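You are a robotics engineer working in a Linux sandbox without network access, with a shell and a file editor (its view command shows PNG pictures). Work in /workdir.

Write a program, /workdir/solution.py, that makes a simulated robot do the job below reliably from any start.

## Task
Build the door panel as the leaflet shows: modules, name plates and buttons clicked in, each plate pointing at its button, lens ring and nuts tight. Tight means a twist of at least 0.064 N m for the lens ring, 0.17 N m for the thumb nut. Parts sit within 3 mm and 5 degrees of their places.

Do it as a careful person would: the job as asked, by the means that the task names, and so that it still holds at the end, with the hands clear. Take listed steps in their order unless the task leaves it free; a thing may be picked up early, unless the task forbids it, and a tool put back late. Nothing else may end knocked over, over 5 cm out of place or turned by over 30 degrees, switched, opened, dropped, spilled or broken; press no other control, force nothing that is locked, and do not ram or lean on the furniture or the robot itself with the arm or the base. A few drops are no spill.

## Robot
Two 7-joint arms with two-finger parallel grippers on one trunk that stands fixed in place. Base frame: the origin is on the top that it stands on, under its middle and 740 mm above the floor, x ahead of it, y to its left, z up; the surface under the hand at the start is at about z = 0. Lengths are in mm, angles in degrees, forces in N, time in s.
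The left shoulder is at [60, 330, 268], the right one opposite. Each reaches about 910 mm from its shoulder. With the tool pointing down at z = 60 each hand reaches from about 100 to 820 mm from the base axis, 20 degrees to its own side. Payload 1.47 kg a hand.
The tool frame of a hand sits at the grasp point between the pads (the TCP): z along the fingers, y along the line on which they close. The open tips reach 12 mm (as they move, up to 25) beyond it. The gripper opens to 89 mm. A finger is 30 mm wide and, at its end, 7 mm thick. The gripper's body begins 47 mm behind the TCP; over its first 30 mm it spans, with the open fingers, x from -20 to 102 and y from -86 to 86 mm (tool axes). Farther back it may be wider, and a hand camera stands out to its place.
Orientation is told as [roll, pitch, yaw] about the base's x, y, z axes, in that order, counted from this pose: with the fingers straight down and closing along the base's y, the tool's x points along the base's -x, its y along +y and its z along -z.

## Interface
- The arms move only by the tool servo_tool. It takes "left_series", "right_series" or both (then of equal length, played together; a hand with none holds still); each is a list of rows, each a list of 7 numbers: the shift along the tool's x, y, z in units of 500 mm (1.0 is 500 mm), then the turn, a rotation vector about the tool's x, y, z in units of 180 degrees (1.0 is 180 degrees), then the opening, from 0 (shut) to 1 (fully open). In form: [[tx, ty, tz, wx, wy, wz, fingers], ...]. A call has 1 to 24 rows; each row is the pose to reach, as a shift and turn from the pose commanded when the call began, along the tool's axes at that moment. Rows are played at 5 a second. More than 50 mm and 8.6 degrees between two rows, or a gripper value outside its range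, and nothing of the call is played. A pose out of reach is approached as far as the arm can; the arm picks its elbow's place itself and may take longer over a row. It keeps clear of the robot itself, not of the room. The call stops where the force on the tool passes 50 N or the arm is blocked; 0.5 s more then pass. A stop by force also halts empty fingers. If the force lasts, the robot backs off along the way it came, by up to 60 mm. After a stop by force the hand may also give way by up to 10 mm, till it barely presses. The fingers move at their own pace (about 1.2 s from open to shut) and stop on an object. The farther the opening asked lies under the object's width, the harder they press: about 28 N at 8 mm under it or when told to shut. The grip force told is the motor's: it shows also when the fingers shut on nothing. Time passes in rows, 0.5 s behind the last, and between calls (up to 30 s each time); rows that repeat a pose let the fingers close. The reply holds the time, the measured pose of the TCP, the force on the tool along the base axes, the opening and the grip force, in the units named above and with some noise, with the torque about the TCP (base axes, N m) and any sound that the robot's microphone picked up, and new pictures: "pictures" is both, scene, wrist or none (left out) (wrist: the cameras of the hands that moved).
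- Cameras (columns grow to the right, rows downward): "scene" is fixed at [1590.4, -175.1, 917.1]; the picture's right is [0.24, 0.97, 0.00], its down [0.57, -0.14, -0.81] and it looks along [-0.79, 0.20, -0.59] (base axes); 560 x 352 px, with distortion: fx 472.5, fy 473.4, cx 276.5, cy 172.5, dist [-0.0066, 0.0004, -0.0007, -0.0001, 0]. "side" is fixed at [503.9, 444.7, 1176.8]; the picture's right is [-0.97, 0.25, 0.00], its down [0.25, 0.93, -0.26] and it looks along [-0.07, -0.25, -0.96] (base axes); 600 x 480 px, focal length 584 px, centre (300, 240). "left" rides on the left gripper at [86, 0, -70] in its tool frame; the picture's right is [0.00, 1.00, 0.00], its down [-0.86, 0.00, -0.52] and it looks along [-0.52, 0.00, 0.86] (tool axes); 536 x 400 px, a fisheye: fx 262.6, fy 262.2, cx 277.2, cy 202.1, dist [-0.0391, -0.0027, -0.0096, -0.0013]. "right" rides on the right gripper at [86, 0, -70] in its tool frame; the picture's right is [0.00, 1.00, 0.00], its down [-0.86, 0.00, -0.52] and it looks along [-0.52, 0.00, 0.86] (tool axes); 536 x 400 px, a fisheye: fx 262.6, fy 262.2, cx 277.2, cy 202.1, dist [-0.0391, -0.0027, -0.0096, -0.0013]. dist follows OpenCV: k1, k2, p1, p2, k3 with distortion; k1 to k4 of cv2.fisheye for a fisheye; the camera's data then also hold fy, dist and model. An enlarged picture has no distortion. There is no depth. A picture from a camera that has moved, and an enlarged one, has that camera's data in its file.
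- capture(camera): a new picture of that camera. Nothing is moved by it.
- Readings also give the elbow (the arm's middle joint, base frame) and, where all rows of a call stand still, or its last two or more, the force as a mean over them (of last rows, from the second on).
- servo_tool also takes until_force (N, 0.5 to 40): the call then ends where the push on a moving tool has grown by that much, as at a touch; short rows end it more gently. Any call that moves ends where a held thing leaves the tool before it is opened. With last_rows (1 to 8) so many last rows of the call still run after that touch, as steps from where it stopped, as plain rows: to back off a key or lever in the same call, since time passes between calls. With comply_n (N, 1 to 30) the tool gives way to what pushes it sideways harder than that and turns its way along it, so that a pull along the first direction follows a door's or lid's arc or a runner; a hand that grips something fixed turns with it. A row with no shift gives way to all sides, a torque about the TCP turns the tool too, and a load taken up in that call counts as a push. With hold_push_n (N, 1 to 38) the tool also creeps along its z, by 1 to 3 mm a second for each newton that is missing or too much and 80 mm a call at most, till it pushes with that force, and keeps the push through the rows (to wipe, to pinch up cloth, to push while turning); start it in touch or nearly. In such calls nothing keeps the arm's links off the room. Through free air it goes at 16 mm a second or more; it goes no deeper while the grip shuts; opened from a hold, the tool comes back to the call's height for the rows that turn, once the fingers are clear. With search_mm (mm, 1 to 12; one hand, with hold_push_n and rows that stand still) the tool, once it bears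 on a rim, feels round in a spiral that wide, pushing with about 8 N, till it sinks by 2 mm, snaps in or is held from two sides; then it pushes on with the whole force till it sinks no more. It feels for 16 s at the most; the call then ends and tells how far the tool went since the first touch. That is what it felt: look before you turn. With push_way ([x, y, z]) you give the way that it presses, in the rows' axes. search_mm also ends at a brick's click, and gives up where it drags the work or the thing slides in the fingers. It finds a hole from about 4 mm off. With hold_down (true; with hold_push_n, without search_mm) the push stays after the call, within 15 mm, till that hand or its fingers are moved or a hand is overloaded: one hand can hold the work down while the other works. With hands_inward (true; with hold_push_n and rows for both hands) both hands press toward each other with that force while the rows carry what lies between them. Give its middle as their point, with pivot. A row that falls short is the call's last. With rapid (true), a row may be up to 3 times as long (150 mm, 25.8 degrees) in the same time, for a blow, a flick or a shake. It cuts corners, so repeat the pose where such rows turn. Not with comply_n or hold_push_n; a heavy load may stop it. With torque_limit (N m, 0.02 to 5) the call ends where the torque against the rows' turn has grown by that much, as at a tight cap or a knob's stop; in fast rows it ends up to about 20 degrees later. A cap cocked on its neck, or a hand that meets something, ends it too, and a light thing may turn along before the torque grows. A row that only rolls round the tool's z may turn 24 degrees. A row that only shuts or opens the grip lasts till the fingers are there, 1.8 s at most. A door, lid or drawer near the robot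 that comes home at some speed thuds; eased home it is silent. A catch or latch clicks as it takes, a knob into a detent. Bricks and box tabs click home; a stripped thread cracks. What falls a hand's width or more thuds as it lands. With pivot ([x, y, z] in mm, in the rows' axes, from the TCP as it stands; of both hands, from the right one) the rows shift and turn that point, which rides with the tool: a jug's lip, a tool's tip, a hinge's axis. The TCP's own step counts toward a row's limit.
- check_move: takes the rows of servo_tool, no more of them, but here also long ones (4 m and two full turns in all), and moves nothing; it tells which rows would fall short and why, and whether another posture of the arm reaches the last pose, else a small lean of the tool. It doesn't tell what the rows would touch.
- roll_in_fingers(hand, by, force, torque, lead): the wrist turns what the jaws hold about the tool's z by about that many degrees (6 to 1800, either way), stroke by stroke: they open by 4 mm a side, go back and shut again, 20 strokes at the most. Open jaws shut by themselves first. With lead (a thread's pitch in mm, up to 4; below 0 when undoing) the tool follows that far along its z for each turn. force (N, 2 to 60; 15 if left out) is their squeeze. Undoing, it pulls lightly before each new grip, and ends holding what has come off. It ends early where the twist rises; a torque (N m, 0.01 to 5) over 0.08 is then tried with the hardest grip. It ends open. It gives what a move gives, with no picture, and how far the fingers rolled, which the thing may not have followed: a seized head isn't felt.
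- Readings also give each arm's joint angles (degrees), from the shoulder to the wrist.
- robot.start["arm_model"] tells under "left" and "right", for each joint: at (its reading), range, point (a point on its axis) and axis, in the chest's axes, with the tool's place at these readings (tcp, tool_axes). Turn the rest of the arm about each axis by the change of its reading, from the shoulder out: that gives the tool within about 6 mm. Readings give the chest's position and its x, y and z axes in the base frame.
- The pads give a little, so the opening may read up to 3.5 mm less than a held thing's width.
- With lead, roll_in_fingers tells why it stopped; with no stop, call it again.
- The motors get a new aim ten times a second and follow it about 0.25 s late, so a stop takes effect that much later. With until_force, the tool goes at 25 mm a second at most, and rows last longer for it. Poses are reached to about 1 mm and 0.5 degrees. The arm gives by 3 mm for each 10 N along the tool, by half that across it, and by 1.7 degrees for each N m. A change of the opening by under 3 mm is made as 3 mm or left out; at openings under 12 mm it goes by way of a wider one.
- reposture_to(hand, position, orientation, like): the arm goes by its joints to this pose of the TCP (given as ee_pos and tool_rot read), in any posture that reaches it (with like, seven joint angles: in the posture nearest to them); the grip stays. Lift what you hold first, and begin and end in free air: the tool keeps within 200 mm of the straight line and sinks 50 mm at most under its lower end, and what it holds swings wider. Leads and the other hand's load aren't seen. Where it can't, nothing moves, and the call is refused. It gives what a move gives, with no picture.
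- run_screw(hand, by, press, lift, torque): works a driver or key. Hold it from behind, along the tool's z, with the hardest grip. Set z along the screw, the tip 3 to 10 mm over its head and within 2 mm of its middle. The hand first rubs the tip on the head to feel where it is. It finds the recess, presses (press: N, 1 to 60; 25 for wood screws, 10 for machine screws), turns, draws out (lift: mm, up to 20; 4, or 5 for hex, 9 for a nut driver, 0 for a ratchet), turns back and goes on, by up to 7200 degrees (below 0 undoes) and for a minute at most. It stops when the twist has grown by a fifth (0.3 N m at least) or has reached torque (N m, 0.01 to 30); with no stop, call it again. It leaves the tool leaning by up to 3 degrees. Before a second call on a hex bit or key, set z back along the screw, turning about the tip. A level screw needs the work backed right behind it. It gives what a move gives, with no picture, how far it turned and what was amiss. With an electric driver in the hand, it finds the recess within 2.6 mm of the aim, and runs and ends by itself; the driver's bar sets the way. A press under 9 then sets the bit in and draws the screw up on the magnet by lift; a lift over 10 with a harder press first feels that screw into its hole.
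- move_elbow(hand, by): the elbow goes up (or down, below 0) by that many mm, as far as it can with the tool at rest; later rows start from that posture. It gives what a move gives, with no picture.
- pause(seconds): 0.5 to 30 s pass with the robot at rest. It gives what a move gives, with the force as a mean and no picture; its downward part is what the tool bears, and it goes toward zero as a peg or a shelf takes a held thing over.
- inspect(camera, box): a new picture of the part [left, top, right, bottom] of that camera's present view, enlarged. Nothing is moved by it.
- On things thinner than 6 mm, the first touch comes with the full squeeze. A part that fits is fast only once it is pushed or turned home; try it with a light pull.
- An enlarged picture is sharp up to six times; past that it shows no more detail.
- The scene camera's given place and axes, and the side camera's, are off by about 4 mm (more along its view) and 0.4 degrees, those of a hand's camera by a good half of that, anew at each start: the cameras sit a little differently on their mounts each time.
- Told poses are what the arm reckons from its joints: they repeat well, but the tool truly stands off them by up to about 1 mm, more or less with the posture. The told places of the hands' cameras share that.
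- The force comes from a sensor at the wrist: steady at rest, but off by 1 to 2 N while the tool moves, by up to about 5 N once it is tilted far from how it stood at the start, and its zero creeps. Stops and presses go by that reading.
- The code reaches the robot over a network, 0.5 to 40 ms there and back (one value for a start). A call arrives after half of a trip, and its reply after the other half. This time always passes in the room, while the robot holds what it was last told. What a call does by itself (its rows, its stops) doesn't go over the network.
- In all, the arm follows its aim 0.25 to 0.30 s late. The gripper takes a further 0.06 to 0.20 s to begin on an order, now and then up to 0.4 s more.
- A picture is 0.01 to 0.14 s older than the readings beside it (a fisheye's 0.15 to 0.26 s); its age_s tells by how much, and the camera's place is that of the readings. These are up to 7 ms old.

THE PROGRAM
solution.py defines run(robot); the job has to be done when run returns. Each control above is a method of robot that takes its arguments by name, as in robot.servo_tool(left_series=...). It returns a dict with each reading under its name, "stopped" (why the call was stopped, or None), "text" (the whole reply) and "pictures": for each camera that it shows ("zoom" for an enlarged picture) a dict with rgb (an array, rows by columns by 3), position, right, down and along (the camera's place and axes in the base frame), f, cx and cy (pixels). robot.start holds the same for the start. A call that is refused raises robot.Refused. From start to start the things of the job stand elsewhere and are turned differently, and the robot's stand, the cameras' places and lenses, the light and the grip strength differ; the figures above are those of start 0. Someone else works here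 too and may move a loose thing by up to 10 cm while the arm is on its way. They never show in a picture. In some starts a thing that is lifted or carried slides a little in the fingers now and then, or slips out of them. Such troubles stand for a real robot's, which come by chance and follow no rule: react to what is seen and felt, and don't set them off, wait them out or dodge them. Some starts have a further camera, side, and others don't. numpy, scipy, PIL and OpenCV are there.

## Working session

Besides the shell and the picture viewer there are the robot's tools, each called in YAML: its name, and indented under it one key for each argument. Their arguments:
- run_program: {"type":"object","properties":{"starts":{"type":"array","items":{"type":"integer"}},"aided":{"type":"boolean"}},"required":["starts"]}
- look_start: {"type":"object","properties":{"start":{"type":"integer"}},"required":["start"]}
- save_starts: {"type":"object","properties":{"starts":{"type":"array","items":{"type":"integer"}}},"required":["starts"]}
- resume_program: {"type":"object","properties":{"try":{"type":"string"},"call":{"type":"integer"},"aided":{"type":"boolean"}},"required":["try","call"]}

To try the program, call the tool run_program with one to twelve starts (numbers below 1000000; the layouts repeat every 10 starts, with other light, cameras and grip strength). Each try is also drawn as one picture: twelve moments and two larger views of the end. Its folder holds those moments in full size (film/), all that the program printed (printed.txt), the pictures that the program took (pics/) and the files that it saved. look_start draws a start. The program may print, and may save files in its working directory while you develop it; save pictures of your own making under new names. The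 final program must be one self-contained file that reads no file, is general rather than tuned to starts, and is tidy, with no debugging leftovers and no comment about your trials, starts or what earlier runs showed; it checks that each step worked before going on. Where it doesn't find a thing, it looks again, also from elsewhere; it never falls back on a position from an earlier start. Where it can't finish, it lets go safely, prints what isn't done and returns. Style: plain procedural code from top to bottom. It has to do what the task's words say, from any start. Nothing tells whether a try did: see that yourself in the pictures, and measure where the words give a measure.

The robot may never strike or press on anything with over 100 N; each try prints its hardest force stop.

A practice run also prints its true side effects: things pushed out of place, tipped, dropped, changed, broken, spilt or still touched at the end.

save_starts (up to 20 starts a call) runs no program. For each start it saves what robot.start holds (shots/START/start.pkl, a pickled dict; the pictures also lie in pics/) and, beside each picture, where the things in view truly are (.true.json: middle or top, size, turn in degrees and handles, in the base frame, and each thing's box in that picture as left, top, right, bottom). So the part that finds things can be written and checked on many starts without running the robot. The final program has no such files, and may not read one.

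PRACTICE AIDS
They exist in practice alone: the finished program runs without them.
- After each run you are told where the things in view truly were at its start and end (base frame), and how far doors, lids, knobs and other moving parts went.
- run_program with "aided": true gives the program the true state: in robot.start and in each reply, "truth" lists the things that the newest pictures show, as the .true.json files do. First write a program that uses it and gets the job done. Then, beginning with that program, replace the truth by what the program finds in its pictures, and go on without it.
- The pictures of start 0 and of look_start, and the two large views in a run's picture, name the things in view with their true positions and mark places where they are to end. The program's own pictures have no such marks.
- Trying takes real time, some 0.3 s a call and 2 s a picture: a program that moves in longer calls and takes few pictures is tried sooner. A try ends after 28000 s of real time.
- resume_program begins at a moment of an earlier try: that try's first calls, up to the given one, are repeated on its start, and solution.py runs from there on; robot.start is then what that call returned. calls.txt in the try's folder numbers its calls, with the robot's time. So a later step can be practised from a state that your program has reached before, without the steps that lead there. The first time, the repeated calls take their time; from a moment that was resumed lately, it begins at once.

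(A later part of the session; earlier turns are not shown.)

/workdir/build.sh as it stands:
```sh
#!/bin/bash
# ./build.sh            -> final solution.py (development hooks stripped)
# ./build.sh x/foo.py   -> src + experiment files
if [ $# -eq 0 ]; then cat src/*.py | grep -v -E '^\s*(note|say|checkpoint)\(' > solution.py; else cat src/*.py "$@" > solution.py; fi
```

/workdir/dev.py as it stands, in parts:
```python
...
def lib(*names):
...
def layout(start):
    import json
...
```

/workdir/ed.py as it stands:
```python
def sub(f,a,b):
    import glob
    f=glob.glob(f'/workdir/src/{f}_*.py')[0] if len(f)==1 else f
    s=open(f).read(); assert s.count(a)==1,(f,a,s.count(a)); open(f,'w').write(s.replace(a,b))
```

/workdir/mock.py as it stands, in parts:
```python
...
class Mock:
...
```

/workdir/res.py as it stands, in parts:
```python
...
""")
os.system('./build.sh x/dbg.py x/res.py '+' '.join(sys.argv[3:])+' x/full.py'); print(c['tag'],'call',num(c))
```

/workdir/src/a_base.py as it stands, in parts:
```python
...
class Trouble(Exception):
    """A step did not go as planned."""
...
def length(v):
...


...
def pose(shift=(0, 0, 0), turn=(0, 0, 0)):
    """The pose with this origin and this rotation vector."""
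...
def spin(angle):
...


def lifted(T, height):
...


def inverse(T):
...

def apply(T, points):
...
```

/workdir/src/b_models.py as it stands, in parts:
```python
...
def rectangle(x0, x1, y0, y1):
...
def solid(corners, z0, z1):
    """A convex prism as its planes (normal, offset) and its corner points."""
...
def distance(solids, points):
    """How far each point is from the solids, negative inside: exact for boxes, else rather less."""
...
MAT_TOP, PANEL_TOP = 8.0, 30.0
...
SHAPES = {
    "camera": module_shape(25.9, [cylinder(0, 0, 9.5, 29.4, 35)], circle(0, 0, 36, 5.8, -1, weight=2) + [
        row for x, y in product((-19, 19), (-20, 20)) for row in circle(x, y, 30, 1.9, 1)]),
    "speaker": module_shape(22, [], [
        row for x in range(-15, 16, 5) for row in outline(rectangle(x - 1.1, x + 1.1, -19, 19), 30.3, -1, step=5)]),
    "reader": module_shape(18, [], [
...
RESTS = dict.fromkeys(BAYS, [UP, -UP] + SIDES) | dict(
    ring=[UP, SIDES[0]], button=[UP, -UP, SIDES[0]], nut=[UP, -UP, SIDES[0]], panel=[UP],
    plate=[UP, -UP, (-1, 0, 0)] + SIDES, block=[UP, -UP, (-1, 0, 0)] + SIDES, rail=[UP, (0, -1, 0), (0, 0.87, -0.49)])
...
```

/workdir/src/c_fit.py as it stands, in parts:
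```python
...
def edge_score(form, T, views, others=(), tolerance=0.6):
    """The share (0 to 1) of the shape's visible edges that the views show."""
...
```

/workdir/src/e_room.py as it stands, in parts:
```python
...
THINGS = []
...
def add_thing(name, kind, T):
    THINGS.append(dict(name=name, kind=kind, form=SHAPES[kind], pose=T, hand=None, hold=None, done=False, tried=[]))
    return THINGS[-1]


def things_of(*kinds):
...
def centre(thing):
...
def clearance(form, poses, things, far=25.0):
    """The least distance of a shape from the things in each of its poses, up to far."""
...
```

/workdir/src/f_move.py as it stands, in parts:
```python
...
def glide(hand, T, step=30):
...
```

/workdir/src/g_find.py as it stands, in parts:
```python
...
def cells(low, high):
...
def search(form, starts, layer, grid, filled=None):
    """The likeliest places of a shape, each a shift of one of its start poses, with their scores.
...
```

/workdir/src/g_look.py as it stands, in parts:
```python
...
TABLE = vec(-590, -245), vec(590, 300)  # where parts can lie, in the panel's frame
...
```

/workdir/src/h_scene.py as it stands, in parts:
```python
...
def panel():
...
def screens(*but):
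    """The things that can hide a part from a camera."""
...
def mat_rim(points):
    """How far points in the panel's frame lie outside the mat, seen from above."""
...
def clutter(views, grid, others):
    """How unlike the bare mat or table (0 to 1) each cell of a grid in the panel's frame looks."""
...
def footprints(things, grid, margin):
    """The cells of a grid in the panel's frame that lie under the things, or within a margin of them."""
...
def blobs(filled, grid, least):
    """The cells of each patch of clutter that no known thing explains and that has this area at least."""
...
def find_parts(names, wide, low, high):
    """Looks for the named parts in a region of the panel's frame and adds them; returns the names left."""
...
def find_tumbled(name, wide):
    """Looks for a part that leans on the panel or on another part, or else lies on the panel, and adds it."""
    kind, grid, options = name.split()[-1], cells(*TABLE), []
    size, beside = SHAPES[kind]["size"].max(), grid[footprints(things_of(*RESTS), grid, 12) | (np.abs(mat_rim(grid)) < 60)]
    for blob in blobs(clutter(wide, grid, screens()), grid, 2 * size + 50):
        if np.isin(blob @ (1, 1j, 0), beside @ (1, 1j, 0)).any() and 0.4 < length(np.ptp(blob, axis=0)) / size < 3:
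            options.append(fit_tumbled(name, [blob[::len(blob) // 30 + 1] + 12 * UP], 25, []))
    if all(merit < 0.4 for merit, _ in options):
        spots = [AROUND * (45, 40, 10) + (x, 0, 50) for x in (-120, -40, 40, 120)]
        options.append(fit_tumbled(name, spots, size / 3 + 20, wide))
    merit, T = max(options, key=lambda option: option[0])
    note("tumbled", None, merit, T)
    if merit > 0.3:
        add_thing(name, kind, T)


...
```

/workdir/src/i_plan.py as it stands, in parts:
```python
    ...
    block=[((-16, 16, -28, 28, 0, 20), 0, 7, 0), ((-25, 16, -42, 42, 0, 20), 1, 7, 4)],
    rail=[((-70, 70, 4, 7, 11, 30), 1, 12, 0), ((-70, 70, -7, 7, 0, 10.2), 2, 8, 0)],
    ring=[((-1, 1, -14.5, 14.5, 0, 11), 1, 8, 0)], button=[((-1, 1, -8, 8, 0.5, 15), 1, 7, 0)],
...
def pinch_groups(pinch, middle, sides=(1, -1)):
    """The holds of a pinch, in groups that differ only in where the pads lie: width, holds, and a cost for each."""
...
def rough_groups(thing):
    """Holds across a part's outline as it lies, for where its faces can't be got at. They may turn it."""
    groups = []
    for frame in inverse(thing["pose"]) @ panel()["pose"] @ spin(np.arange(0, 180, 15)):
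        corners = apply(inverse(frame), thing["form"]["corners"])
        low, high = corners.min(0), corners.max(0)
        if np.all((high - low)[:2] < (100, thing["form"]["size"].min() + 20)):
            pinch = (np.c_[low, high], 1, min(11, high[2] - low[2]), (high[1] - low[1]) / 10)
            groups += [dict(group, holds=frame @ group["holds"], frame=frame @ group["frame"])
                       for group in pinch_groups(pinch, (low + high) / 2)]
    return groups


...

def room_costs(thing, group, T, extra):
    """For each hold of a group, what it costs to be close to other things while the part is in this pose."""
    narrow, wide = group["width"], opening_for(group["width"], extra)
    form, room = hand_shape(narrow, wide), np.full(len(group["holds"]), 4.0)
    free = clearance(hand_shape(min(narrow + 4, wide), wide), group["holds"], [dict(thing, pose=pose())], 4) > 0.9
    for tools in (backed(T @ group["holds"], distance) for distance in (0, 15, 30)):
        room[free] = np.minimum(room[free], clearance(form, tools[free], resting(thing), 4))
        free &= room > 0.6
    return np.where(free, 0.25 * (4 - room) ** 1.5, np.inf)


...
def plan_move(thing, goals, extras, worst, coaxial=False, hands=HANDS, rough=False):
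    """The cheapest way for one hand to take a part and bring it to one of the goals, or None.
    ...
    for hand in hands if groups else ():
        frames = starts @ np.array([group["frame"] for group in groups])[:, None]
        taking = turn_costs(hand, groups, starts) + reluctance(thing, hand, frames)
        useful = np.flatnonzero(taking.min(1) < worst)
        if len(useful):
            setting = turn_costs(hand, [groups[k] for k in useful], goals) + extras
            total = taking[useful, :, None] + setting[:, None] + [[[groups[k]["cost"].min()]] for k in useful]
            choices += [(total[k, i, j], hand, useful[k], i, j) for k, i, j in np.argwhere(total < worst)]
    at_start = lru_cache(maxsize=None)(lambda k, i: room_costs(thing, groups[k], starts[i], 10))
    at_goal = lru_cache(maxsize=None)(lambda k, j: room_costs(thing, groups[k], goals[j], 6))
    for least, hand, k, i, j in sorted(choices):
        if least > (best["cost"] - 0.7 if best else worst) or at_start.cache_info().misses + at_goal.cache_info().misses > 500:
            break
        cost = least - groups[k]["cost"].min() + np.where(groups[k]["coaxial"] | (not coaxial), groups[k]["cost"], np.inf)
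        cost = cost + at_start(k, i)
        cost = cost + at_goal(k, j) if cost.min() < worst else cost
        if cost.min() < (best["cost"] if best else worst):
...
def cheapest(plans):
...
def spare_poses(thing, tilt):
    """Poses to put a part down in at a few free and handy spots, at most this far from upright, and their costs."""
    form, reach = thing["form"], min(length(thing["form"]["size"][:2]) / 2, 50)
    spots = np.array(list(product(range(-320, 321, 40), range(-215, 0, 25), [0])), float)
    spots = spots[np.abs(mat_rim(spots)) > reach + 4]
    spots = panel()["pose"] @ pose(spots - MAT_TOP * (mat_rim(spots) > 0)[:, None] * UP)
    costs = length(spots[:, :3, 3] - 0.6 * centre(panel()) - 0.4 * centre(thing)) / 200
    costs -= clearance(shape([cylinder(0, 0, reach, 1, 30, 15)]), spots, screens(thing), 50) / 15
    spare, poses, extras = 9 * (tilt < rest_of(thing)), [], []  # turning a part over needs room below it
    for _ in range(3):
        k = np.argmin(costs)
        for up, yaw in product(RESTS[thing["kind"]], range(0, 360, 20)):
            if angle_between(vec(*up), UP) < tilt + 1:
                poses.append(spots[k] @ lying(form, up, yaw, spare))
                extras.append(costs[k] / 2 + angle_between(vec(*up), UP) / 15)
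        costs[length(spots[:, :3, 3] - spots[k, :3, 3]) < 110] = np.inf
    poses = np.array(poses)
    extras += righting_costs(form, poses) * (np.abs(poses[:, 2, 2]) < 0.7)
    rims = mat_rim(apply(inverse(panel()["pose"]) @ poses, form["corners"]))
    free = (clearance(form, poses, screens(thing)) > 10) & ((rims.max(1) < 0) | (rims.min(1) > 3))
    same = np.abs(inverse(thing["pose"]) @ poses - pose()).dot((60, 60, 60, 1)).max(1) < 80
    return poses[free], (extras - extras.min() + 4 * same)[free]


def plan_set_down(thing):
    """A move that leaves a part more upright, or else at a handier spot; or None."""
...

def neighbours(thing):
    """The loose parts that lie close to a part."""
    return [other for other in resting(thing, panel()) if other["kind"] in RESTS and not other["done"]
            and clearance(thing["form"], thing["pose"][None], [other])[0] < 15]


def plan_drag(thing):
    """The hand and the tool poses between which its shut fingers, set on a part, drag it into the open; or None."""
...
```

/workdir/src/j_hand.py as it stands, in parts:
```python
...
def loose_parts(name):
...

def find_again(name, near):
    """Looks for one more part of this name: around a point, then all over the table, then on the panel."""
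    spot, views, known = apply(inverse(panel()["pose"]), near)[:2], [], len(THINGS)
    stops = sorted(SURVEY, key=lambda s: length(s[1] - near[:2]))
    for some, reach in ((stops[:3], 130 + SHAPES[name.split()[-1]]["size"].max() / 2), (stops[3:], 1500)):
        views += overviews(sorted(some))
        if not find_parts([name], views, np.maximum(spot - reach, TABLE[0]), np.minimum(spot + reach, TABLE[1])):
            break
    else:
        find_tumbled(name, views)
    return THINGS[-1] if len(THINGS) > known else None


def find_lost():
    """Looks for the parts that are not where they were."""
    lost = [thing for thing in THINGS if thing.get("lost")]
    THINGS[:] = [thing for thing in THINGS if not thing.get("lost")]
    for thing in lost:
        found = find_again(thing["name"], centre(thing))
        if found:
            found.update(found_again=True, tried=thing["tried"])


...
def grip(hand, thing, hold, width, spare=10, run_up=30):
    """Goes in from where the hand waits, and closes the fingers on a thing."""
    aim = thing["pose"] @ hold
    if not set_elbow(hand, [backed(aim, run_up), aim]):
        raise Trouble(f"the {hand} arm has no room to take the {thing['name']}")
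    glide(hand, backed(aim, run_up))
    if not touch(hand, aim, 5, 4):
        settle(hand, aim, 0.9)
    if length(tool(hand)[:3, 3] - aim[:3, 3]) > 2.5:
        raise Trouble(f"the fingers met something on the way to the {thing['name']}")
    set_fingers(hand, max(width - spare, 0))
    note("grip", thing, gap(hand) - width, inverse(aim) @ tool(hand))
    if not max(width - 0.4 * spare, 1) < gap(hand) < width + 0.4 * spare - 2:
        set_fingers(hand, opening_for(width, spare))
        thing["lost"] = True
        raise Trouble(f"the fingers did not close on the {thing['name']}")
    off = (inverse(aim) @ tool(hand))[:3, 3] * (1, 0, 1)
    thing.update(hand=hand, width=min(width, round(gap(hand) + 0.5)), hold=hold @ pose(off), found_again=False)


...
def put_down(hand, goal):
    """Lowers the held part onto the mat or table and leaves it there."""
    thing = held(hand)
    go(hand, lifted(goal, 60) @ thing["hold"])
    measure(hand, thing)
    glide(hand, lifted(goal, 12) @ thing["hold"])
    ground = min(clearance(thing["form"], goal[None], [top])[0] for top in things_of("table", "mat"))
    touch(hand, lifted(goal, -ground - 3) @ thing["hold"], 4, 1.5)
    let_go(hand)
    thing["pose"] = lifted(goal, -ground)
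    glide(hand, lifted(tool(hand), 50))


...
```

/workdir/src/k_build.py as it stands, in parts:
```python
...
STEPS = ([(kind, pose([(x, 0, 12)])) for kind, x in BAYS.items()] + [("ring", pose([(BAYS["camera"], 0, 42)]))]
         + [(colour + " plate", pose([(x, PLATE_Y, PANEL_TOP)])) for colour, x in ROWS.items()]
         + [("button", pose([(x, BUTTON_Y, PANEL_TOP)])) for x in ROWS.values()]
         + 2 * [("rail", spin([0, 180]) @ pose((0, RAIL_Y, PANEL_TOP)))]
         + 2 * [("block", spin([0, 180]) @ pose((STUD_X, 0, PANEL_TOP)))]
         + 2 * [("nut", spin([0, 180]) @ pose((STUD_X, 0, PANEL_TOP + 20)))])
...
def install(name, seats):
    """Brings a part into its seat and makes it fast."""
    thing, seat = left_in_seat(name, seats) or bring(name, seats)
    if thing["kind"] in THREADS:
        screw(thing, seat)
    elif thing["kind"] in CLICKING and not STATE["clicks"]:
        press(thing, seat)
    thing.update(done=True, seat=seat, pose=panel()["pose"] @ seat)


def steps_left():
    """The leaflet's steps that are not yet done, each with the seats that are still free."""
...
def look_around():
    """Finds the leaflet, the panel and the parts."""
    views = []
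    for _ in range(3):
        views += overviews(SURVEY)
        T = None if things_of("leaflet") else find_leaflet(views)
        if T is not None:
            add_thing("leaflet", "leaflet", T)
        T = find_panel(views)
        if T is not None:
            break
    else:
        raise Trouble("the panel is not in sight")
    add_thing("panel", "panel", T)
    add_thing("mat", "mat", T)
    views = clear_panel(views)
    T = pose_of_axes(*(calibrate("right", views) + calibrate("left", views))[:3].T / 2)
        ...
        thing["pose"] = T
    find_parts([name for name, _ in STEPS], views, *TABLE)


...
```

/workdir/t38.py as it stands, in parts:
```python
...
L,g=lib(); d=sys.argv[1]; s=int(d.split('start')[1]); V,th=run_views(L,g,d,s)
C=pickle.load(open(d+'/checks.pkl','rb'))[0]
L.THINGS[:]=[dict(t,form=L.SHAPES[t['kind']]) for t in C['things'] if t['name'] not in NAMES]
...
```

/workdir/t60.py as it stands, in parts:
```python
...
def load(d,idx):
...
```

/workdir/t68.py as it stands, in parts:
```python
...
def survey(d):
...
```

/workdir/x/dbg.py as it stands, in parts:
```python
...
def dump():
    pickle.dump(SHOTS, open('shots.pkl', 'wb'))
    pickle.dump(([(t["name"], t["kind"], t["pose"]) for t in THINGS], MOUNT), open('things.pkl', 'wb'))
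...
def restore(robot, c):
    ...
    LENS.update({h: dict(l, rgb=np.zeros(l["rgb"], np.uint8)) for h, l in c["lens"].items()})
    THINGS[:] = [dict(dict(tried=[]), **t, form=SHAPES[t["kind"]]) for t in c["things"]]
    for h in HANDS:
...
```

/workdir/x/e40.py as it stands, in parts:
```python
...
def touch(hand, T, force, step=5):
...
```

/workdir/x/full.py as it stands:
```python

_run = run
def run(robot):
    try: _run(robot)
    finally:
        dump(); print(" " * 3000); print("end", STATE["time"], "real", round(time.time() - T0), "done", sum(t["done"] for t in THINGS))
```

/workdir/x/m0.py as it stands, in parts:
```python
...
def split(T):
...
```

View /workdir/v/a.png

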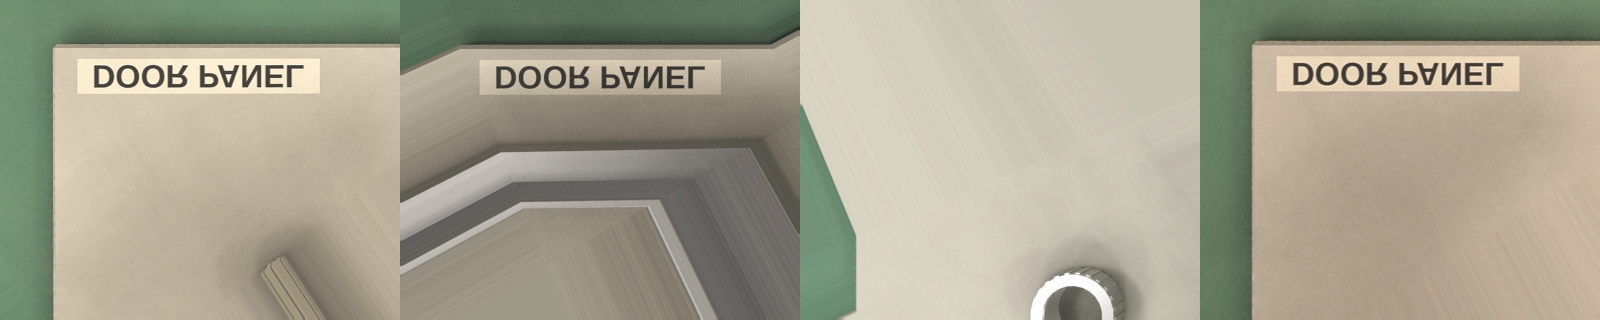

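```bash
cd /workdir && cat > e1.py <<'E'
from ed import sub
sub('h','''    return edge_score(SHAPES[kind], T, views, others) * (0.95 + 0.05 * T[2, 2]) - 0.04 * max(amiss - 1, 0)
''','''    printed = distance([LABEL], apply(inverse(panel()["pose"]) @ T, SHAPES[kind]["middle"])) < 8
    return edge_score(SHAPES[kind], T, views, others) * (0.95 + 0.05 * T[2, 2]) - 0.04 * max(amiss - 1, 0) - 0.1 * printed
''')
sub('b','''FRAMES = [''','''LABEL = solid(rectangle(-391, -300, -178, -165), -MAT_TOP, 10)  # print on the mat, which can pass for a part
FRAMES = [''')
sub('h','((0.45, 1), (0.3, 2))','((0.45, 1), (0.25, 2))')
E
python3 e1.py; cat > t80.py <<'E'
from t68 import *
for d in sys.argv[1:]:
    L,g,C,W,things=survey(d); L.THINGS.clear(); s=int(re.search(r'start(\d+)',d)[1])
    for n,k,T,h in things: L.add_thing(n,k,T)
    g['note']=lambda *a:0; p=g['polished']; J={}
    def polished(kind,T,*a):
        m,T=p(kind,T,*a); c=L.apply(T,L.SHAPES[kind]['middle'])
        if min(L.length(c-x['centre']) for x in layout(s))>6 and L.clearance(L.SHAPES[kind],T[None],L.screens())[0]>-3: J[kind]=max(J.get(kind,(0,)),(round(m,2),L.apply(L.inverse(L.panel()['pose']),c)[:2].round().tolist()))
        return m,T
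    g['polished']=polished
    t=time.time(); L.find_parts(['button','nut','ring','white plate','block','reader','rail'],W,*L.TABLE)
    print(d[5:],round(time.time()-t),'s',J,flush=True)
E
(python3 t80.py runs/038_start12[0-3] > o1.txt 2>&1 &  python3 t80.py runs/038_start12[4-8] runs/036_start9[59] > o2.txt 2>&1; wait); cat o1.txt o2.txt | sed 's/np.float64//g' | cut -c1-330
```

```text
038_start120 110 s {'block': ((0.21), [-342.0, -182.0]), 'reader': ((0.18), [-357.0, -153.0]), 'plate': ((0.2), [-356.0, -179.0]), 'button': ((0.14), [-364.0, -177.0]), 'nut': ((0.11), [-379.0, -177.0])}
038_start121 62 s {'block': ((0.21), [-343.0, -177.0]), 'reader': ((0.16), [-357.0, -173.0]), 'plate': ((0.19), [-279.0, 7.0]), 'nut': ((0.1), [-313.0, -177.0]), 'button': ((0.12), [-263.0, -10.0]), 'ring': ((0.13), [-277.0, 13.0])}
038_start122 63 s {'plate': ((0.2), [354.0, 100.0]), 'nut': ((0.2), [-343.0, -178.0]), 'ring': ((0.12), [-298.0, 40.0]), 'button': ((0.25), [361.0, 99.0])}
038_start123 52 s {'plate': ((0.21), [-292.0, -176.0]), 'ring': ((0.17), [-293.0, -173.0]), 'nut': ((0.22), [-310.0, -176.0]), 'button': ((0.17), [-340.0, 73.0])}
038_start124 59 s {'block': ((0.26), [-339.0, -172.0]), 'reader': ((0.2), [-54.0, -202.0])}
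038_start126 42 s {'plate': ((0.22), [-354.0, -176.0]), 'button': ((0.19), [-370.0, -177.0]), 'ring': ((0.22), [-365.0, -174.0])}
038_start127 61 s {'plate': ((0.21), [-355.0, -188.0]), 'nut': ((0.15), [-338.0, -186.0]), 'button': ((0.11), [-262.0, -11.0]), 'ring': ((0.11), [-304.0, 0.0])}
038_start128 25 s {'plate': ((0.21), [-297.0, 40.0]), 'button': ((0.09), [-292.0, 30.0]), 'nut': ((0.12), [-297.0, 34.0])}
036_start95 142 s {'reader': ((0.15), [-385.0, 68.0]), 'block': ((0.17), [-380.0, 43.0]), 'plate': ((0.26), [-288.0, 86.0]), 'ring': ((0.25), [-269.0, 153.0]), 'button': ((0.11), [-398.0, 39.0]), 'nut': ((0.12), [-409.0, -11.0])}
036_start99 91 s {'block': ((0.1), [74.0, -52.0]), 'reader': ((0.13), [421.0, 18.0]), 'button': ((0.16), [-336.0, -176.0]), 'plate': ((0.23), [-250.0, -10.0]), 'nut': ((0.16), [-250.0, -14.0]), 'ring': ((0.14), [-251.0, -15.0])}
```

```bash
cd /workdir && cat > e1.py <<'E'
from ed import sub
J='/workdir/src/j_hand.py'
sub('h','((0.45, 1), (0.25, 2))','((0.45, 1), (0.29, 2))')
sub('h','''    """Looks for a part that leans on the panel or on another part, or else lies on the panel, and adds it."""
    kind, grid, options = name.split()[-1], cells(*TABLE), []
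    size, beside = SHAPES[kind]["size"].max(), grid[footprints(things_of(*RESTS), grid, 12) | (np.abs(mat_rim(grid)) < 60)]
    for blob in blobs(clutter(wide, grid, screens()), grid, 2 * size + 50):
        if np.isin(blob @ (1, 1j, 0), beside @ (1, 1j, 0)).any() and 0.4 < length(np.ptp(blob, axis=0)) / size < 3:
''','''    """Looks for a part that leans on something, or else lies on the panel, and adds it."""
    kind, grid, options = name.split()[-1], cells(*TABLE), []
    size = SHAPES[kind]["size"].max()
    for blob in blobs(clutter(wide, grid, screens()), grid, 2 * size + 50):
        if 0.4 < length(np.ptp(blob, axis=0)) / size < 3:
''')
sub('h','''    if merit > 0.3:
        add_thing''','''    if merit > 0.24:
        add_thing''')
sub(J,'''        find_tumbled(name, views)
    return THINGS[-1] if len(THINGS) > known else None
''','''        find_tumbled(name, views)
    for thing in THINGS[known:]:
        thing.update(found_again=True, tried=list(tried))
    return len(THINGS) > known
''')
sub(J,'def find_again(name, near):','def find_again(name, near, tried=()):')
sub(J,'''        found = find_again(thing["name"], centre(thing))
        if found:
            found.update(found_again=True, tried=thing["tried"])
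''','''        find_again(thing["name"], centre(thing), thing["tried"])
''')
sub('k','''    find_parts([name for name, _ in STEPS], views, *TABLE)
''','''    for name in find_parts([name for name, _ in STEPS], views, *TABLE):
        find_again(name, centre(panel()))
''')
# bumps
sub(J,'''        raise Trouble(f"the fingers met something on the way''','''        thing["margin"] += 1.5
        raise Trouble(f"the fingers met something on the way''')
sub('e','''    THINGS.append(dict(name=name, kind=kind, form=SHAPES[kind], pose=T, hand=None, hold=None, done=False, tried=[]))''',
'''    THINGS.append(dict(name=name, kind=kind, form=SHAPES[kind], pose=T, hand=None, hold=None, done=False, tried=[],
                       margin=0))''')
sub('i','''def room_costs(thing, group, T, extra):''','''def room_costs(thing, group, T, extra, margin=0):''')
sub('i','''        free &= room > 0.6
''','''        free &= room > 0.6 + min(margin, 3)
''')
sub('i','''room_costs(thing, groups[k], starts[i], 10))''','''room_costs(thing, groups[k], starts[i], 10, thing["margin"]))''')
# rail ends
sub('i','''((-70, 70, -7, 7, 0, 10.2), 2, 8, 0)],''','''*(((x - 42, x + 42, -7, 7, 0, 10.2), 2, 8, 0) for x in (-85, 0, 85))],''')
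# rough holds are steep
sub('i','''                       for group in pinch_groups(pinch, (low + high) / 2)]''','''                       for group in pinch_groups(pinch, (low + high) / 2) if group["frame"][2, 2] < -0.9]''')
# a part cannot lie where another has been built in
sub('k','''    thing.update(done=True, seat=seat, pose=panel()["pose"] @ seat)
''','''    thing.update(done=True, seat=seat, pose=panel()["pose"] @ seat)
    for other in neighbours(thing, -2):
        other["lost"] = True
''')
sub('i','''def neighbours(thing):
    """The loose parts that lie close to a part."""''','''def neighbours(thing, within=15):
    """The loose parts that lie close to a part."""''')
sub('i','''[other])[0] < 15]''','''[other])[0] < within]''')
# put down feeling for obstacles
sub(J,'''    glide(hand, lifted(goal, 12) @ thing["hold"])
    ground''','''    glide(hand, lifted(goal, 45) @ thing["hold"])
    if touch(hand, lifted(goal, 7) @ thing["hold"], 4, 3) and (thing["pose"] - goal)[2, 3] > 9:
        thing["tried"].append((None, goal))
        raise Trouble(f"something lies where the {thing['name']} was to be put")
    ground''')
sub('i','''    spare, poses, extras = 9''','''    costs += sum(9 * (length((spots - T)[:, :2, 3]) < 70) for hand, T in thing["tried"] if not hand)  # found occupied
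    spare, poses, extras = 9''')
sub('/workdir/x/dbg.py','dict(dict(tried=[]), **t,','dict(dict(tried=[], margin=0), **t,')
E
python3 e1.py; cat > t81.py <<'E'
# plan recovery from the end state of a run
from t60 import *
from mock import Mock
np.set_printoptions(suppress=True,linewidth=200)
for d,name in zip(sys.argv[1::2],sys.argv[2::2]):
    L,g=lib(); exec(open('x/dbg.py').read().replace("pickle.dump(","(lambda *a:0)("),g); s=int(re.search(r'start(\d+)',d)[1]); m=Mock(g,s%10)
    g['restore'](m,pickle.load(open(d+'/checks.pkl','rb'))[-1]); t=time.time()
    for th in L.loose_parts(name):
        meetings = L.pose((400, 0, 220)) @ L.spin([[180], [0]]) @ L.pose(turn=(-45, 0, 0))
        ps=[L.plan_set_down(th)]
        if name=='rail': ps.append(L.cheapest(L.plan_move(th, goals, 0, 18, hands=[hand]) for hand, goals in zip(L.HANDS, meetings)))
        for p in ps: g['say'](p) if p else print(d,'none')
        print('drag',bool(L.plan_drag(th)),round(time.time()-t))
E
python3 t81.py runs/038_start123 rail runs/038_start127 rail runs/038_start128 rail; V=1 python3 t35.py 0 | tail -22
```

```text
rail t=0 real=5 right c19.2 w10 tip[75.   1.8  5.1] A[ 29 529  38   0   0 108] B[ 14 494  38   0   0   1]
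rail t=0 real=5 right c7.5 w10 tip[75.   1.8  5.1] A[ 29 529  38   0   0 -72] B[ 37 522 240  36 -27 -37]
drag True 10
rail t=0 real=4 right c23.7 w10 tip[85.  -3.2  5.1] A[ 50 407  44   0   1 -87] B[  6 573  43   0   0  89]
runs/038_start127 none
drag True 8
rail t=0 real=6 right c21.9 w10 tip[-105.     1.8    5.1] A[  62  571   38    0    0 -107] B[ 82 543  38   0   0 -87]
rail t=0 real=6 right c10.1 w10 tip[-105.     1.8    5.1] A[  62  571   38    0    0 -107] B[ 53 395 240  27 -36 -53]
drag True 10
speaker right 1.6 22 15 4
reader right 0.4 40 28 5
ring right 2.0 56 41 5
white plate right 0.2 196 56 6
yellow plate right 0.8 213 69 7
   drag green plate right
green plate right 4.1 236 87 13
button right 2.1 254 100 22
button right 1.2 271 113 26
button right 2.0 288 126 32
rail left 0.4 307 139 33
    reposture left [  69.  -25. -115.   73.  -23.   95.   14.] [-27.  20. -50.  73.  15.  93. -10.]
rail left 2.5 332 156 34
block left 1.1 357 171 35
block left 5.7 377 184 36
nut right 0.4 406 199 37
    reposture left [-31.  19. -44.  73.  13.  93.  -8.] [  69.  -25. -115.   73.  -23.   95.   14.]
nut right 1.1 554 218 39
nut left 0.4 579 233 40
    reposture left [  69.  -25. -115.   73.  -23.   95.   14.] [-27.  20. -50.  73.  15.  93. -10.]
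    reposture left [-30.  19. -46.  73.  14.  93.  -9.] [  69.  -25. -115.   73.  -23.   95.   14.]
  sim 733 calls 254 cpu 40
```

```bash
cd /workdir && python3 t35.py 3 8 | tail -6; ./build.sh x/dbg.py x/full.py && cp solution.py old/sol_040.py && python3 -c "import ast;ast.parse(open('solution.py').read())"
```

```text
== 3
  sim 813 calls 299 cpu 53
== 8
  back [21. 28. 15. 14. 21. 28. 14. 14. 22. 29. 34. 27. 21. 28. 34. 27.] [-11.  -4.  22.] [-0.  0. 18.] [ 2. -6. -0.]
  sim 827 calls 312 cpu 60
```

run_program:
  starts: [130,131,132,133,134,135,136,137,138,139]
  aided: true

```text
start 130: the program ran to its end; ended at 1588 s after 756 calls; force stops 0; side effects: none; picture: runs/040_start130/film.png
truly, at the start (base frame, mm): side rail middle [494.0, 70.0, 23.0], turned 135.0 degrees; end block middle [174.0, 449.0, 10.0], turned -173.0 degrees; side rail middle [603.0, 110.0, 20.0], turned 147.0 degrees; end block middle [403.0, 329.0, 10.0], turned -125.0 degrees; camera module middle [550.0, -263.0, 24.0], turned -177.0 degrees; speaker module middle [724.0, -294.0, 19.0], turned 144.0 degrees; reader module middle [625.0, -130.0, 23.0], turned 138.0 degrees; lens ring middle [718.0, -204.0, 14.0], turned 111.0 degrees; white name plate middle [146.0, 178.0, 16.0], turned 90.0 degrees; call button middle [300.0, 153.0, 16.0], turned 153.0 degrees; yellow name plate middle [237.0, 131.0, 16.0], turned 135.0 degrees; call button middle [244.0, 186.0, 16.0], turned 96.0 degrees; green name plate middle [85.0, 6.0, 8.0], turned 23.0 degrees; call button middle [167.0, 259.0, 16.0], turned -46.0 degrees; thumb nut middle [211.0, 317.0, 16.0], turned -88.0 degrees; thumb nut middle [236.0, 356.0, 16.0], turned 149.0 degrees
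truly, at the end (base frame, mm): side rail middle [399.0, -25.0, 53.0], turned 135.0 degrees; end block middle [522.0, -99.0, 48.0], turned -46.0 degrees; side rail middle [449.0, 24.0, 53.0], turned -45.0 degrees; end block middle [325.0, 98.0, 48.0], turned 135.0 degrees; camera module middle [496.0, -72.0, 38.0], turned 134.0 degrees; speaker module middle [459.0, -35.0, 36.0], turned 135.0 degrees; reader module middle [427.0, -4.0, 35.0], turned 135.0 degrees; lens ring middle [496.0, -72.0, 56.0], turned 152.0 degrees; white name plate middle [405.0, 34.0, 46.0], turned 135.0 degrees; call button middle [337.0, 62.0, 46.0], turned 88.0 degrees; yellow name plate middle [380.0, 58.0, 46.0], turned 135.0 degrees; call button middle [361.0, 38.0, 46.0], turned 110.0 degrees; green name plate middle [356.0, 82.0, 46.0], turned 135.0 degrees; call button middle [385.0, 14.0, 46.0], turned 11.0 degrees; thumb nut middle [322.0, 102.0, 66.0], turned 140.0 degrees; thumb nut middle [526.0, -102.0, 66.0], turned 3.0 degrees
                                                                                                                                                                                                                                                                                                                                                                                                                                                                                                                                                                                                                                                                                                                                                                                                                                                                                                                                                                                                                                                                                                                                                                                                                                                                                                                                                                                                                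                                                                                                                                                                                                                                                                                                                                                                                                                                                                                                                                                                                                                                                                                                                                                                                                                                                                                                                                                                                                                                                                                                                                                      
end 1588.1 real 3135 done 16

start 131: the program ran to its end; ended at 1617 s after 781 calls; force stops 0; side effects: none; picture: runs/040_start131/film.png
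truly, at the start (base frame, mm): side rail middle [494.0, 70.0, 23.0], turned 135.0 degrees; end block middle [410.0, 304.0, 16.0], turned 123.0 degrees; side rail middle [610.0, 72.0, 23.0], turned -26.0 degrees; end block middle [291.0, 303.0, 18.0], turned 135.0 degrees; camera module middle [580.0, -191.0, 26.0], turned 135.0 degrees; speaker module middle [500.0, -300.0, 15.0], turned 2.0 degrees; reader module middle [641.0, -119.0, 23.0], turned -149.0 degrees; lens ring middle [701.0, -214.0, 14.0], turned -59.0 degrees; white name plate middle [65.0, 210.0, 9.0], turned 65.0 degrees; call button middle [290.0, 167.0, 16.0], turned 42.0 degrees; yellow name plate middle [237.0, 131.0, 16.0], turned 135.0 degrees; call button middle [242.0, 257.0, 16.0], turned -54.0 degrees; green name plate middle [194.0, 173.0, 16.0], turned 135.0 degrees; call button middle [151.0, 269.0, 16.0], turned -112.0 degrees; thumb nut middle [228.0, 313.0, 16.0], turned -117.0 degrees; thumb nut middle [258.0, 415.0, 11.0], turned -141.0 degrees
truly, at the end (base frame, mm): side rail middle [399.0, -25.0, 53.0], turned 135.0 degrees; end block middle [326.0, 99.0, 48.0], turned 135.0 degrees; side rail middle [449.0, 25.0, 53.0], turned -45.0 degrees; end block middle [522.0, -99.0, 48.0], turned -45.0 degrees; camera module middle [496.0, -72.0, 38.0], turned 135.0 degrees; speaker module middle [459.0, -35.0, 35.0], turned 135.0 degrees; reader module middle [427.0, -4.0, 35.0], turned -45.0 degrees; lens ring middle [496.0, -72.0, 56.0], turned 5.0 degrees; white name plate middle [405.0, 34.0, 46.0], turned 135.0 degrees; call button middle [337.0, 63.0, 46.0], turned 22.0 degrees; yellow name plate middle [381.0, 58.0, 46.0], turned 135.0 degrees; call button middle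 [361.0, 38.0, 46.0], turned -47.0 degrees; green name plate middle [357.0, 82.0, 46.0], turned 135.0 degrees; call button middle [385.0, 14.0, 46.0], turned -41.0 degrees; thumb nut middle [322.0, 102.0, 66.0], turned -156.0 degrees; thumb nut middle [526.0, -102.0, 66.0], turned -72.0 degrees
                                                                                                                                                                                                                                                                                                                                                                                                                                                                                                                                                                                                                                                                                                                                                                                                                                                                                                                                                                                                                                                                                                                                                                                                                                                                                                                                                                                                                                                                                                                                                                                                                                                                                                                                                                                                                                                                                                                                                                                                                                                                                                                                                                                        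                                                                                                                                                                                                                                                                                                                                                                              
end 1616.6 real 3249 done 16

start 132: the program ran to its end; ended at 1316 s after 653 calls; force stops 0; side effects: none; picture: runs/040_start132/film.png
truly, at the start (base frame, mm): side rail middle [494.0, 70.0, 23.0], turned 135.0 degrees; end block middle [477.0, 153.0, 18.0], turned -142.0 degrees; side rail middle [649.0, 69.0, 15.0], turned -40.0 degrees; end block middle [291.0, 303.0, 18.0], turned 135.0 degrees; camera module middle [578.0, -223.0, 26.0], turned -39.0 degrees; speaker module middle [608.0, -330.0, 20.0], turned 145.0 degrees; reader module middle [697.0, -91.0, 23.0], turned -168.0 degrees; lens ring middle [693.0, -198.0, 14.0], turned 25.0 degrees; white name plate middle [105.0, 186.0, 13.0], turned 90.0 degrees; call button middle [283.0, 177.0, 16.0], turned 135.0 degrees; yellow name plate middle [237.0, 131.0, 16.0], turned 135.0 degrees; call button middle [240.0, 219.0, 16.0], turned 135.0 degrees; green name plate middle [194.0, 173.0, 16.0], turned 135.0 degrees; call button middle [163.0, 258.0, 16.0], turned 59.0 degrees; thumb nut middle [201.0, 324.0, 16.0], turned 128.0 degrees; thumb nut middle [391.0, 310.0, 9.0], turned -63.0 degrees
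truly, at the end (base frame, mm): side rail middle [399.0, -25.0, 53.0], turned 135.0 degrees; end block middle [522.0, -98.0, 48.0], turned -45.0 degrees; side rail middle [449.0, 25.0, 53.0], turned -45.0 degrees; end block middle [326.0, 99.0, 48.0], turned 135.0 degrees; camera module middle [496.0, -72.0, 38.0], turned -46.0 degrees; speaker module middle [459.0, -35.0, 35.0], turned -45.0 degrees; reader module middle [428.0, -4.0, 35.0], turned 135.0 degrees; lens ring middle [496.0, -72.0, 56.0], turned 46.0 degrees; white name plate middle [404.0, 34.0, 46.0], turned 135.0 degrees; call button middle [337.0, 63.0, 46.0], turned 37.0 degrees; yellow name plate middle [380.0, 58.0, 46.0], turned 135.0 degrees; call button middle [361.0, 39.0, 46.0], turned 2.0 degrees; green name plate middle [356.0, 82.0, 46.0], turned 135.0 degrees; call button middle [385.0, 15.0, 46.0], turned 164.0 degrees; thumb nut middle [322.0, 102.0, 66.0], turned 20.0 degrees; thumb nut middle [526.0, -102.0, 66.0], turned 139.0 degrees
                                                                                                                                                                                                                                                                                                                                                                                                                                                                                                                                                                                                                                                                                                                                                                                                                                                                                                                                                                                                                                                                                                                                                                                                                                                                                                                                                                                                                 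                                                                                                                                                                                                                                                                                                                                                                                                                                                                                                                                                                                                                                                                                                                                                                                                                                                                                                                                                                                                                                                                                                                                                     
end 1316.0 real 2591 done 16

start 133: the program ran to its end; ended at 1524 s after 745 calls; force stops 0; side effects: none; picture: runs/040_start133/film.png
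truly, at the start (base frame, mm): side rail middle [582.0, 101.0, 15.0], turned 139.0 degrees; end block middle [246.0, 413.0, 10.0], turned 46.0 degrees; side rail middle [482.0, 53.0, 23.0], turned 107.0 degrees; end block middle [412.0, 227.0, 16.0], turned 124.0 degrees; camera module middle [552.0, -286.0, 26.0], turned 154.0 degrees; speaker module middle [592.0, -369.0, 21.0], turned -137.0 degrees; reader module middle [645.0, -102.0, 23.0], turned -176.0 degrees; lens ring middle [671.0, -196.0, 14.0], turned -54.0 degrees; white name plate middle [52.0, 157.0, 9.0], turned 146.0 degrees; call button middle [272.0, 146.0, 16.0], turned -51.0 degrees; yellow name plate middle [202.0, 95.0, 16.0], turned 135.0 degrees; call button middle [206.0, 156.0, 16.0], turned -38.0 degrees; green name plate middle [159.0, 138.0, 16.0], turned 135.0 degrees; call button middle [160.0, 191.0, 16.0], turned -155.0 degrees; thumb nut middle [216.0, 255.0, 16.0], turned 10.0 degrees; thumb nut middle [199.0, 354.0, 9.0], turned -68.0 degrees
truly, at the end (base frame, mm): side rail middle [414.0, -11.0, 53.0], turned -45.0 degrees; end block middle [291.0, 63.0, 48.0], turned 135.0 degrees; side rail middle [364.0, -61.0, 53.0], turned 135.0 degrees; end block middle [488.0, -134.0, 48.0], turned -45.0 degrees; camera module middle [461.0, -107.0, 39.0], turned 134.0 degrees; speaker module middle [423.0, -70.0, 36.0], turned 135.0 degrees; reader module middle [392.0, -39.0, 35.0], turned 135.0 degrees; lens ring middle [461.0, -107.0, 56.0], turned 114.0 degrees; white name plate middle [369.0, -1.0, 46.0], turned 135.0 degrees; call button middle [301.0, 27.0, 46.0], turned -39.0 degrees; yellow name plate middle [345.0, 23.0, 46.0], turned 135.0 degrees; call button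 middle [326.0, 3.0, 46.0], turned -20.0 degrees; green name plate middle [321.0, 47.0, 46.0], turned 135.0 degrees; call button middle [350.0, -21.0, 46.0], turned -169.0 degrees; thumb nut middle [287.0, 66.0, 66.0], turned -97.0 degrees; thumb nut middle [491.0, -137.0, 66.0], turned 80.0 degrees
                                                                                                                                                                                                                                                                                                                                                                                                                                                                                                                                                                                                                                                                                                                                                                                                                                                                                                                                                                                                                                                                                                                                                                                                                                                                                                                                                                                                                                                                                                                                                                                                                                                                                                                                                                                                                                                                                                                                                                                                                                                                                                                                                                                   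                                                                                                                                                                                                                                                                                                                                                                                   
end 1523.5 real 2916 done 16

start 134: the program ran to its end; ended at 2165 s after 1138 calls; force stops 0; side effects: none; picture: runs/040_start134/film.png
truly, at the start (base frame, mm): side rail middle [494.0, 0.0, 23.0], turned 135.0 degrees; end block middle [416.0, 234.0, 10.0], turned 46.0 degrees; side rail middle [611.0, 17.0, 21.0], turned 127.0 degrees; end block middle [307.0, 275.0, 18.0], turned -82.0 degrees; camera module middle [578.0, -311.0, 26.0], turned -149.0 degrees; speaker module middle [484.0, -431.0, 15.0], turned -71.0 degrees; reader module middle [647.0, -148.0, 23.0], turned -81.0 degrees; lens ring middle [708.0, -224.0, 14.0], turned -55.0 degrees; white name plate middle [67.0, 72.0, 8.0], turned -141.0 degrees; call button middle [294.0, 132.0, 16.0], turned 146.0 degrees; yellow name plate middle [237.0, 60.0, 16.0], turned 135.0 degrees; call button middle [252.0, 153.0, 16.0], turned -149.0 degrees; green name plate middle [194.0, 103.0, 16.0], turned 135.0 degrees; call button middle [166.0, 200.0, 16.0], turned 14.0 degrees; thumb nut middle [210.0, 264.0, 16.0], turned -96.0 degrees; thumb nut middle [182.0, 314.0, 8.0], turned -31.0 degrees
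truly, at the end (base frame, mm): side rail middle [400.0, -96.0, 53.0], turned 135.0 degrees; end block middle [325.0, 28.0, 48.0], turned 135.0 degrees; side rail middle [450.0, -46.0, 53.0], turned -45.0 degrees; end block middle [523.0, -169.0, 48.0], turned -45.0 degrees; camera module middle [496.0, -143.0, 38.0], turned 134.0 degrees; speaker module middle [459.0, -106.0, 35.0], turned 135.0 degrees; reader module middle [428.0, -75.0, 35.0], turned -45.0 degrees; lens ring middle [496.0, -143.0, 56.0], turned -27.0 degrees; white name plate middle [405.0, -37.0, 46.0], turned 136.0 degrees; call button middle [337.0, -8.0, 46.0], turned 140.0 degrees; yellow name plate middle [381.0, -12.0, 46.0], turned 135.0 degrees; call button middle [361.0, -32.0, 46.0], turned 150.0 degrees; green name plate middle [357.0, 12.0, 46.0], turned 136.0 degrees; call button middle [385.0, -56.0, 46.0], turned -120.0 degrees; thumb nut middle [526.0, -173.0, 66.0], turned 120.0 degrees; thumb nut middle [323.0, 31.0, 66.0], turned -125.0 degrees
                                                                                                                                                                                                                                                                                                                                                                                                                                                                                                                                                                                                                                                                                                                                                                                                                                                                                                                                                                                                                                                                                                                                                                                                                                                                                                                                                                                                 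                                                                                                                                                                                                                                                                                                                                                                                                                                                                                                                                                                                                                                                                                                                                                                                                                                                                                                                                                                                                                                                                                                                                                                     
end 2165.4 real 4021 done 16

start 135: the program ran to its end; ended at 1553 s after 836 calls; force stops 0; side effects: none; picture: runs/040_start135/film.png
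truly, at the start (base frame, mm): side rail middle [421.0, 149.0, 23.0], turned -54.0 degrees; end block middle [441.0, 266.0, 16.0], turned 133.0 degrees; side rail middle [541.0, 124.0, 23.0], turned -40.0 degrees; end block middle [212.0, 454.0, 10.0], turned 86.0 degrees; camera module middle [531.0, -320.0, 18.0], turned 139.0 degrees; speaker module middle [684.0, -264.0, 23.0], turned -127.0 degrees; reader module middle [662.0, -113.0, 23.0], turned 132.0 degrees; lens ring middle [728.0, -177.0, 14.0], turned 135.0 degrees; white name plate middle [126.0, 209.0, 16.0], turned 32.0 degrees; call button middle [285.0, 230.0, 16.0], turned -9.0 degrees; yellow name plate middle [237.0, 131.0, 16.0], turned 135.0 degrees; call button middle [240.0, 219.0, 16.0], turned 135.0 degrees; green name plate middle [165.0, 185.0, 16.0], turned -68.0 degrees; call button middle [223.0, 266.0, 16.0], turned 148.0 degrees; thumb nut middle [223.0, 329.0, 16.0], turned 135.0 degrees; thumb nut middle [308.0, 420.0, 8.0], turned -113.0 degrees
truly, at the end (base frame, mm): side rail middle [400.0, -25.0, 53.0], turned 135.0 degrees; end block middle [522.0, -100.0, 48.0], turned -45.0 degrees; side rail middle [449.0, 24.0, 53.0], turned -45.0 degrees; end block middle [326.0, 98.0, 48.0], turned 135.0 degrees; camera module middle [496.0, -72.0, 38.0], turned 134.0 degrees; speaker module middle [459.0, -35.0, 35.0], turned 135.0 degrees; reader module middle [427.0, -4.0, 35.0], turned 135.0 degrees; lens ring middle [496.0, -72.0, 56.0], turned 55.0 degrees; white name plate middle [405.0, 34.0, 46.0], turned 135.0 degrees; call button middle [337.0, 62.0, 46.0], turned -65.0 degrees; yellow name plate middle [381.0, 58.0, 46.0], turned 136.0 degrees; call button middle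 [361.0, 38.0, 46.0], turned 83.0 degrees; green name plate middle [357.0, 82.0, 46.0], turned 136.0 degrees; call button middle [385.0, 14.0, 46.0], turned 134.0 degrees; thumb nut middle [322.0, 101.0, 66.0], turned 2.0 degrees; thumb nut middle [526.0, -102.0, 66.0], turned 65.0 degrees
                                                                                                                                                                                                                                                                                                                                                                                                                                                                                                                                                                                                                                                                                                                                                                                                                                                                                                                                                                                                                                                                                                                                                                                                                                                                                                                                                                                                                                                                                                                                                                                                                                                                                                                                                                                                                                                                                                                                                                                                                                                                                                                                                                                             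                                                                                                                                                                                                                                                                                                                                                                         
end 1552.8 real 3074 done 16

start 136: the program ran to its end; ended at 1404 s after 711 calls; force stops 0; side effects: none; picture: runs/040_start136/film.png
truly, at the start (base frame, mm): side rail middle [333.0, 146.0, 23.0], turned 138.0 degrees; end block middle [350.0, 321.0, 10.0], turned -137.0 degrees; side rail middle [641.0, -44.0, 23.0], turned -76.0 degrees; end block middle [500.0, 155.0, 13.0], turned -146.0 degrees; camera module middle [458.0, -393.0, 18.0], turned -147.0 degrees; speaker module middle [791.0, -363.0, 15.0], turned -176.0 degrees; reader module middle [640.0, -227.0, 23.0], turned 91.0 degrees; lens ring middle [728.0, -247.0, 14.0], turned 135.0 degrees; white name plate middle [139.0, 145.0, 16.0], turned -43.0 degrees; call button middle [283.0, 106.0, 16.0], turned 135.0 degrees; yellow name plate middle [237.0, 60.0, 16.0], turned 135.0 degrees; call button middle [240.0, 149.0, 16.0], turned 135.0 degrees; green name plate middle [182.0, 93.0, 16.0], turned -103.0 degrees; call button middle [180.0, 208.0, 16.0], turned -148.0 degrees; thumb nut middle [223.0, 258.0, 16.0], turned 135.0 degrees; thumb nut middle [196.0, 317.0, 8.0], turned 117.0 degrees
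truly, at the end (base frame, mm): side rail middle [400.0, -96.0, 53.0], turned 135.0 degrees; end block middle [522.0, -170.0, 48.0], turned -45.0 degrees; side rail middle [449.0, -47.0, 53.0], turned -45.0 degrees; end block middle [325.0, 26.0, 48.0], turned 134.0 degrees; camera module middle [496.0, -143.0, 38.0], turned -46.0 degrees; speaker module middle [459.0, -106.0, 35.0], turned 135.0 degrees; reader module middle [427.0, -75.0, 35.0], turned -45.0 degrees; lens ring middle [496.0, -143.0, 56.0], turned -20.0 degrees; white name plate middle [405.0, -37.0, 46.0], turned 135.0 degrees; call button middle [361.0, -32.0, 46.0], turned 92.0 degrees; yellow name plate middle [381.0, -13.0, 46.0], turned 135.0 degrees; call button middle [337.0, -8.0, 46.0], turned 137.0 degrees; green name plate middle [357.0, 11.0, 46.0], turned 135.0 degrees; call button middle [385.0, -56.0, 46.0], turned -131.0 degrees; thumb nut middle [322.0, 31.0, 66.0], turned 35.0 degrees; thumb nut middle [526.0, -173.0, 66.0], turned 147.0 degrees
                                                                                                                                                                                                                                                                                                                                                                                                                                                                                                                                                                                                                                                                                                                                                                                                                                                                                                                                                                                                                                                                                                                                                                                                                                                                                                                                                                                                    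                                                                                                                                                                                                                                                                                                                                                                                                                                                                                                                                                                                                                                                                                                                                                                                                                                                                                                                                                                                                                                                                                                                                                                  
end 1404.2 real 2653 done 16

start 137: the program ran to its end; ended at 1336 s after 666 calls; force stops 0; side effects: none; picture: runs/040_start137/film.png
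truly, at the start (base frame, mm): side rail middle [494.0, 70.0, 23.0], turned 135.0 degrees; end block middle [444.0, 246.0, 18.0], turned -61.0 degrees; side rail middle [572.0, 110.0, 23.0], turned 112.0 degrees; end block middle [291.0, 303.0, 18.0], turned 135.0 degrees; camera module middle [580.0, -191.0, 26.0], turned 135.0 degrees; speaker module middle [635.0, -242.0, 23.0], turned -100.0 degrees; reader module middle [753.0, -88.0, 23.0], turned 122.0 degrees; lens ring middle [690.0, -161.0, 14.0], turned 45.0 degrees; white name plate middle [69.0, 124.0, 8.0], turned 36.0 degrees; call button middle [271.0, 182.0, 16.0], turned -165.0 degrees; yellow name plate middle [293.0, 141.0, 16.0], turned -70.0 degrees; call button middle [240.0, 219.0, 16.0], turned 135.0 degrees; green name plate middle [182.0, 182.0, 16.0], turned 63.0 degrees; call button middle [203.0, 291.0, 16.0], turned -154.0 degrees; thumb nut middle [221.0, 344.0, 16.0], turned 45.0 degrees; thumb nut middle [243.0, 382.0, 16.0], turned -15.0 degrees
truly, at the end (base frame, mm): side rail middle [399.0, -26.0, 53.0], turned 135.0 degrees; end block middle [325.0, 98.0, 48.0], turned 135.0 degrees; side rail middle [449.0, 24.0, 53.0], turned -45.0 degrees; end block middle [524.0, -99.0, 48.0], turned -45.0 degrees; camera module middle [496.0, -72.0, 38.0], turned 135.0 degrees; speaker module middle [459.0, -35.0, 35.0], turned 135.0 degrees; reader module middle [428.0, -4.0, 35.0], turned -45.0 degrees; lens ring middle [496.0, -72.0, 56.0], turned 94.0 degrees; white name plate middle [405.0, 34.0, 46.0], turned 135.0 degrees; call button middle [385.0, 14.0, 46.0], turned 126.0 degrees; yellow name plate middle [381.0, 58.0, 46.0], turned 135.0 degrees; call button middle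 [361.0, 38.0, 46.0], turned 140.0 degrees; green name plate middle [357.0, 82.0, 46.0], turned 135.0 degrees; call button middle [337.0, 62.0, 46.0], turned -85.0 degrees; thumb nut middle [322.0, 101.0, 66.0], turned -14.0 degrees; thumb nut middle [526.0, -102.0, 66.0], turned 114.0 degrees
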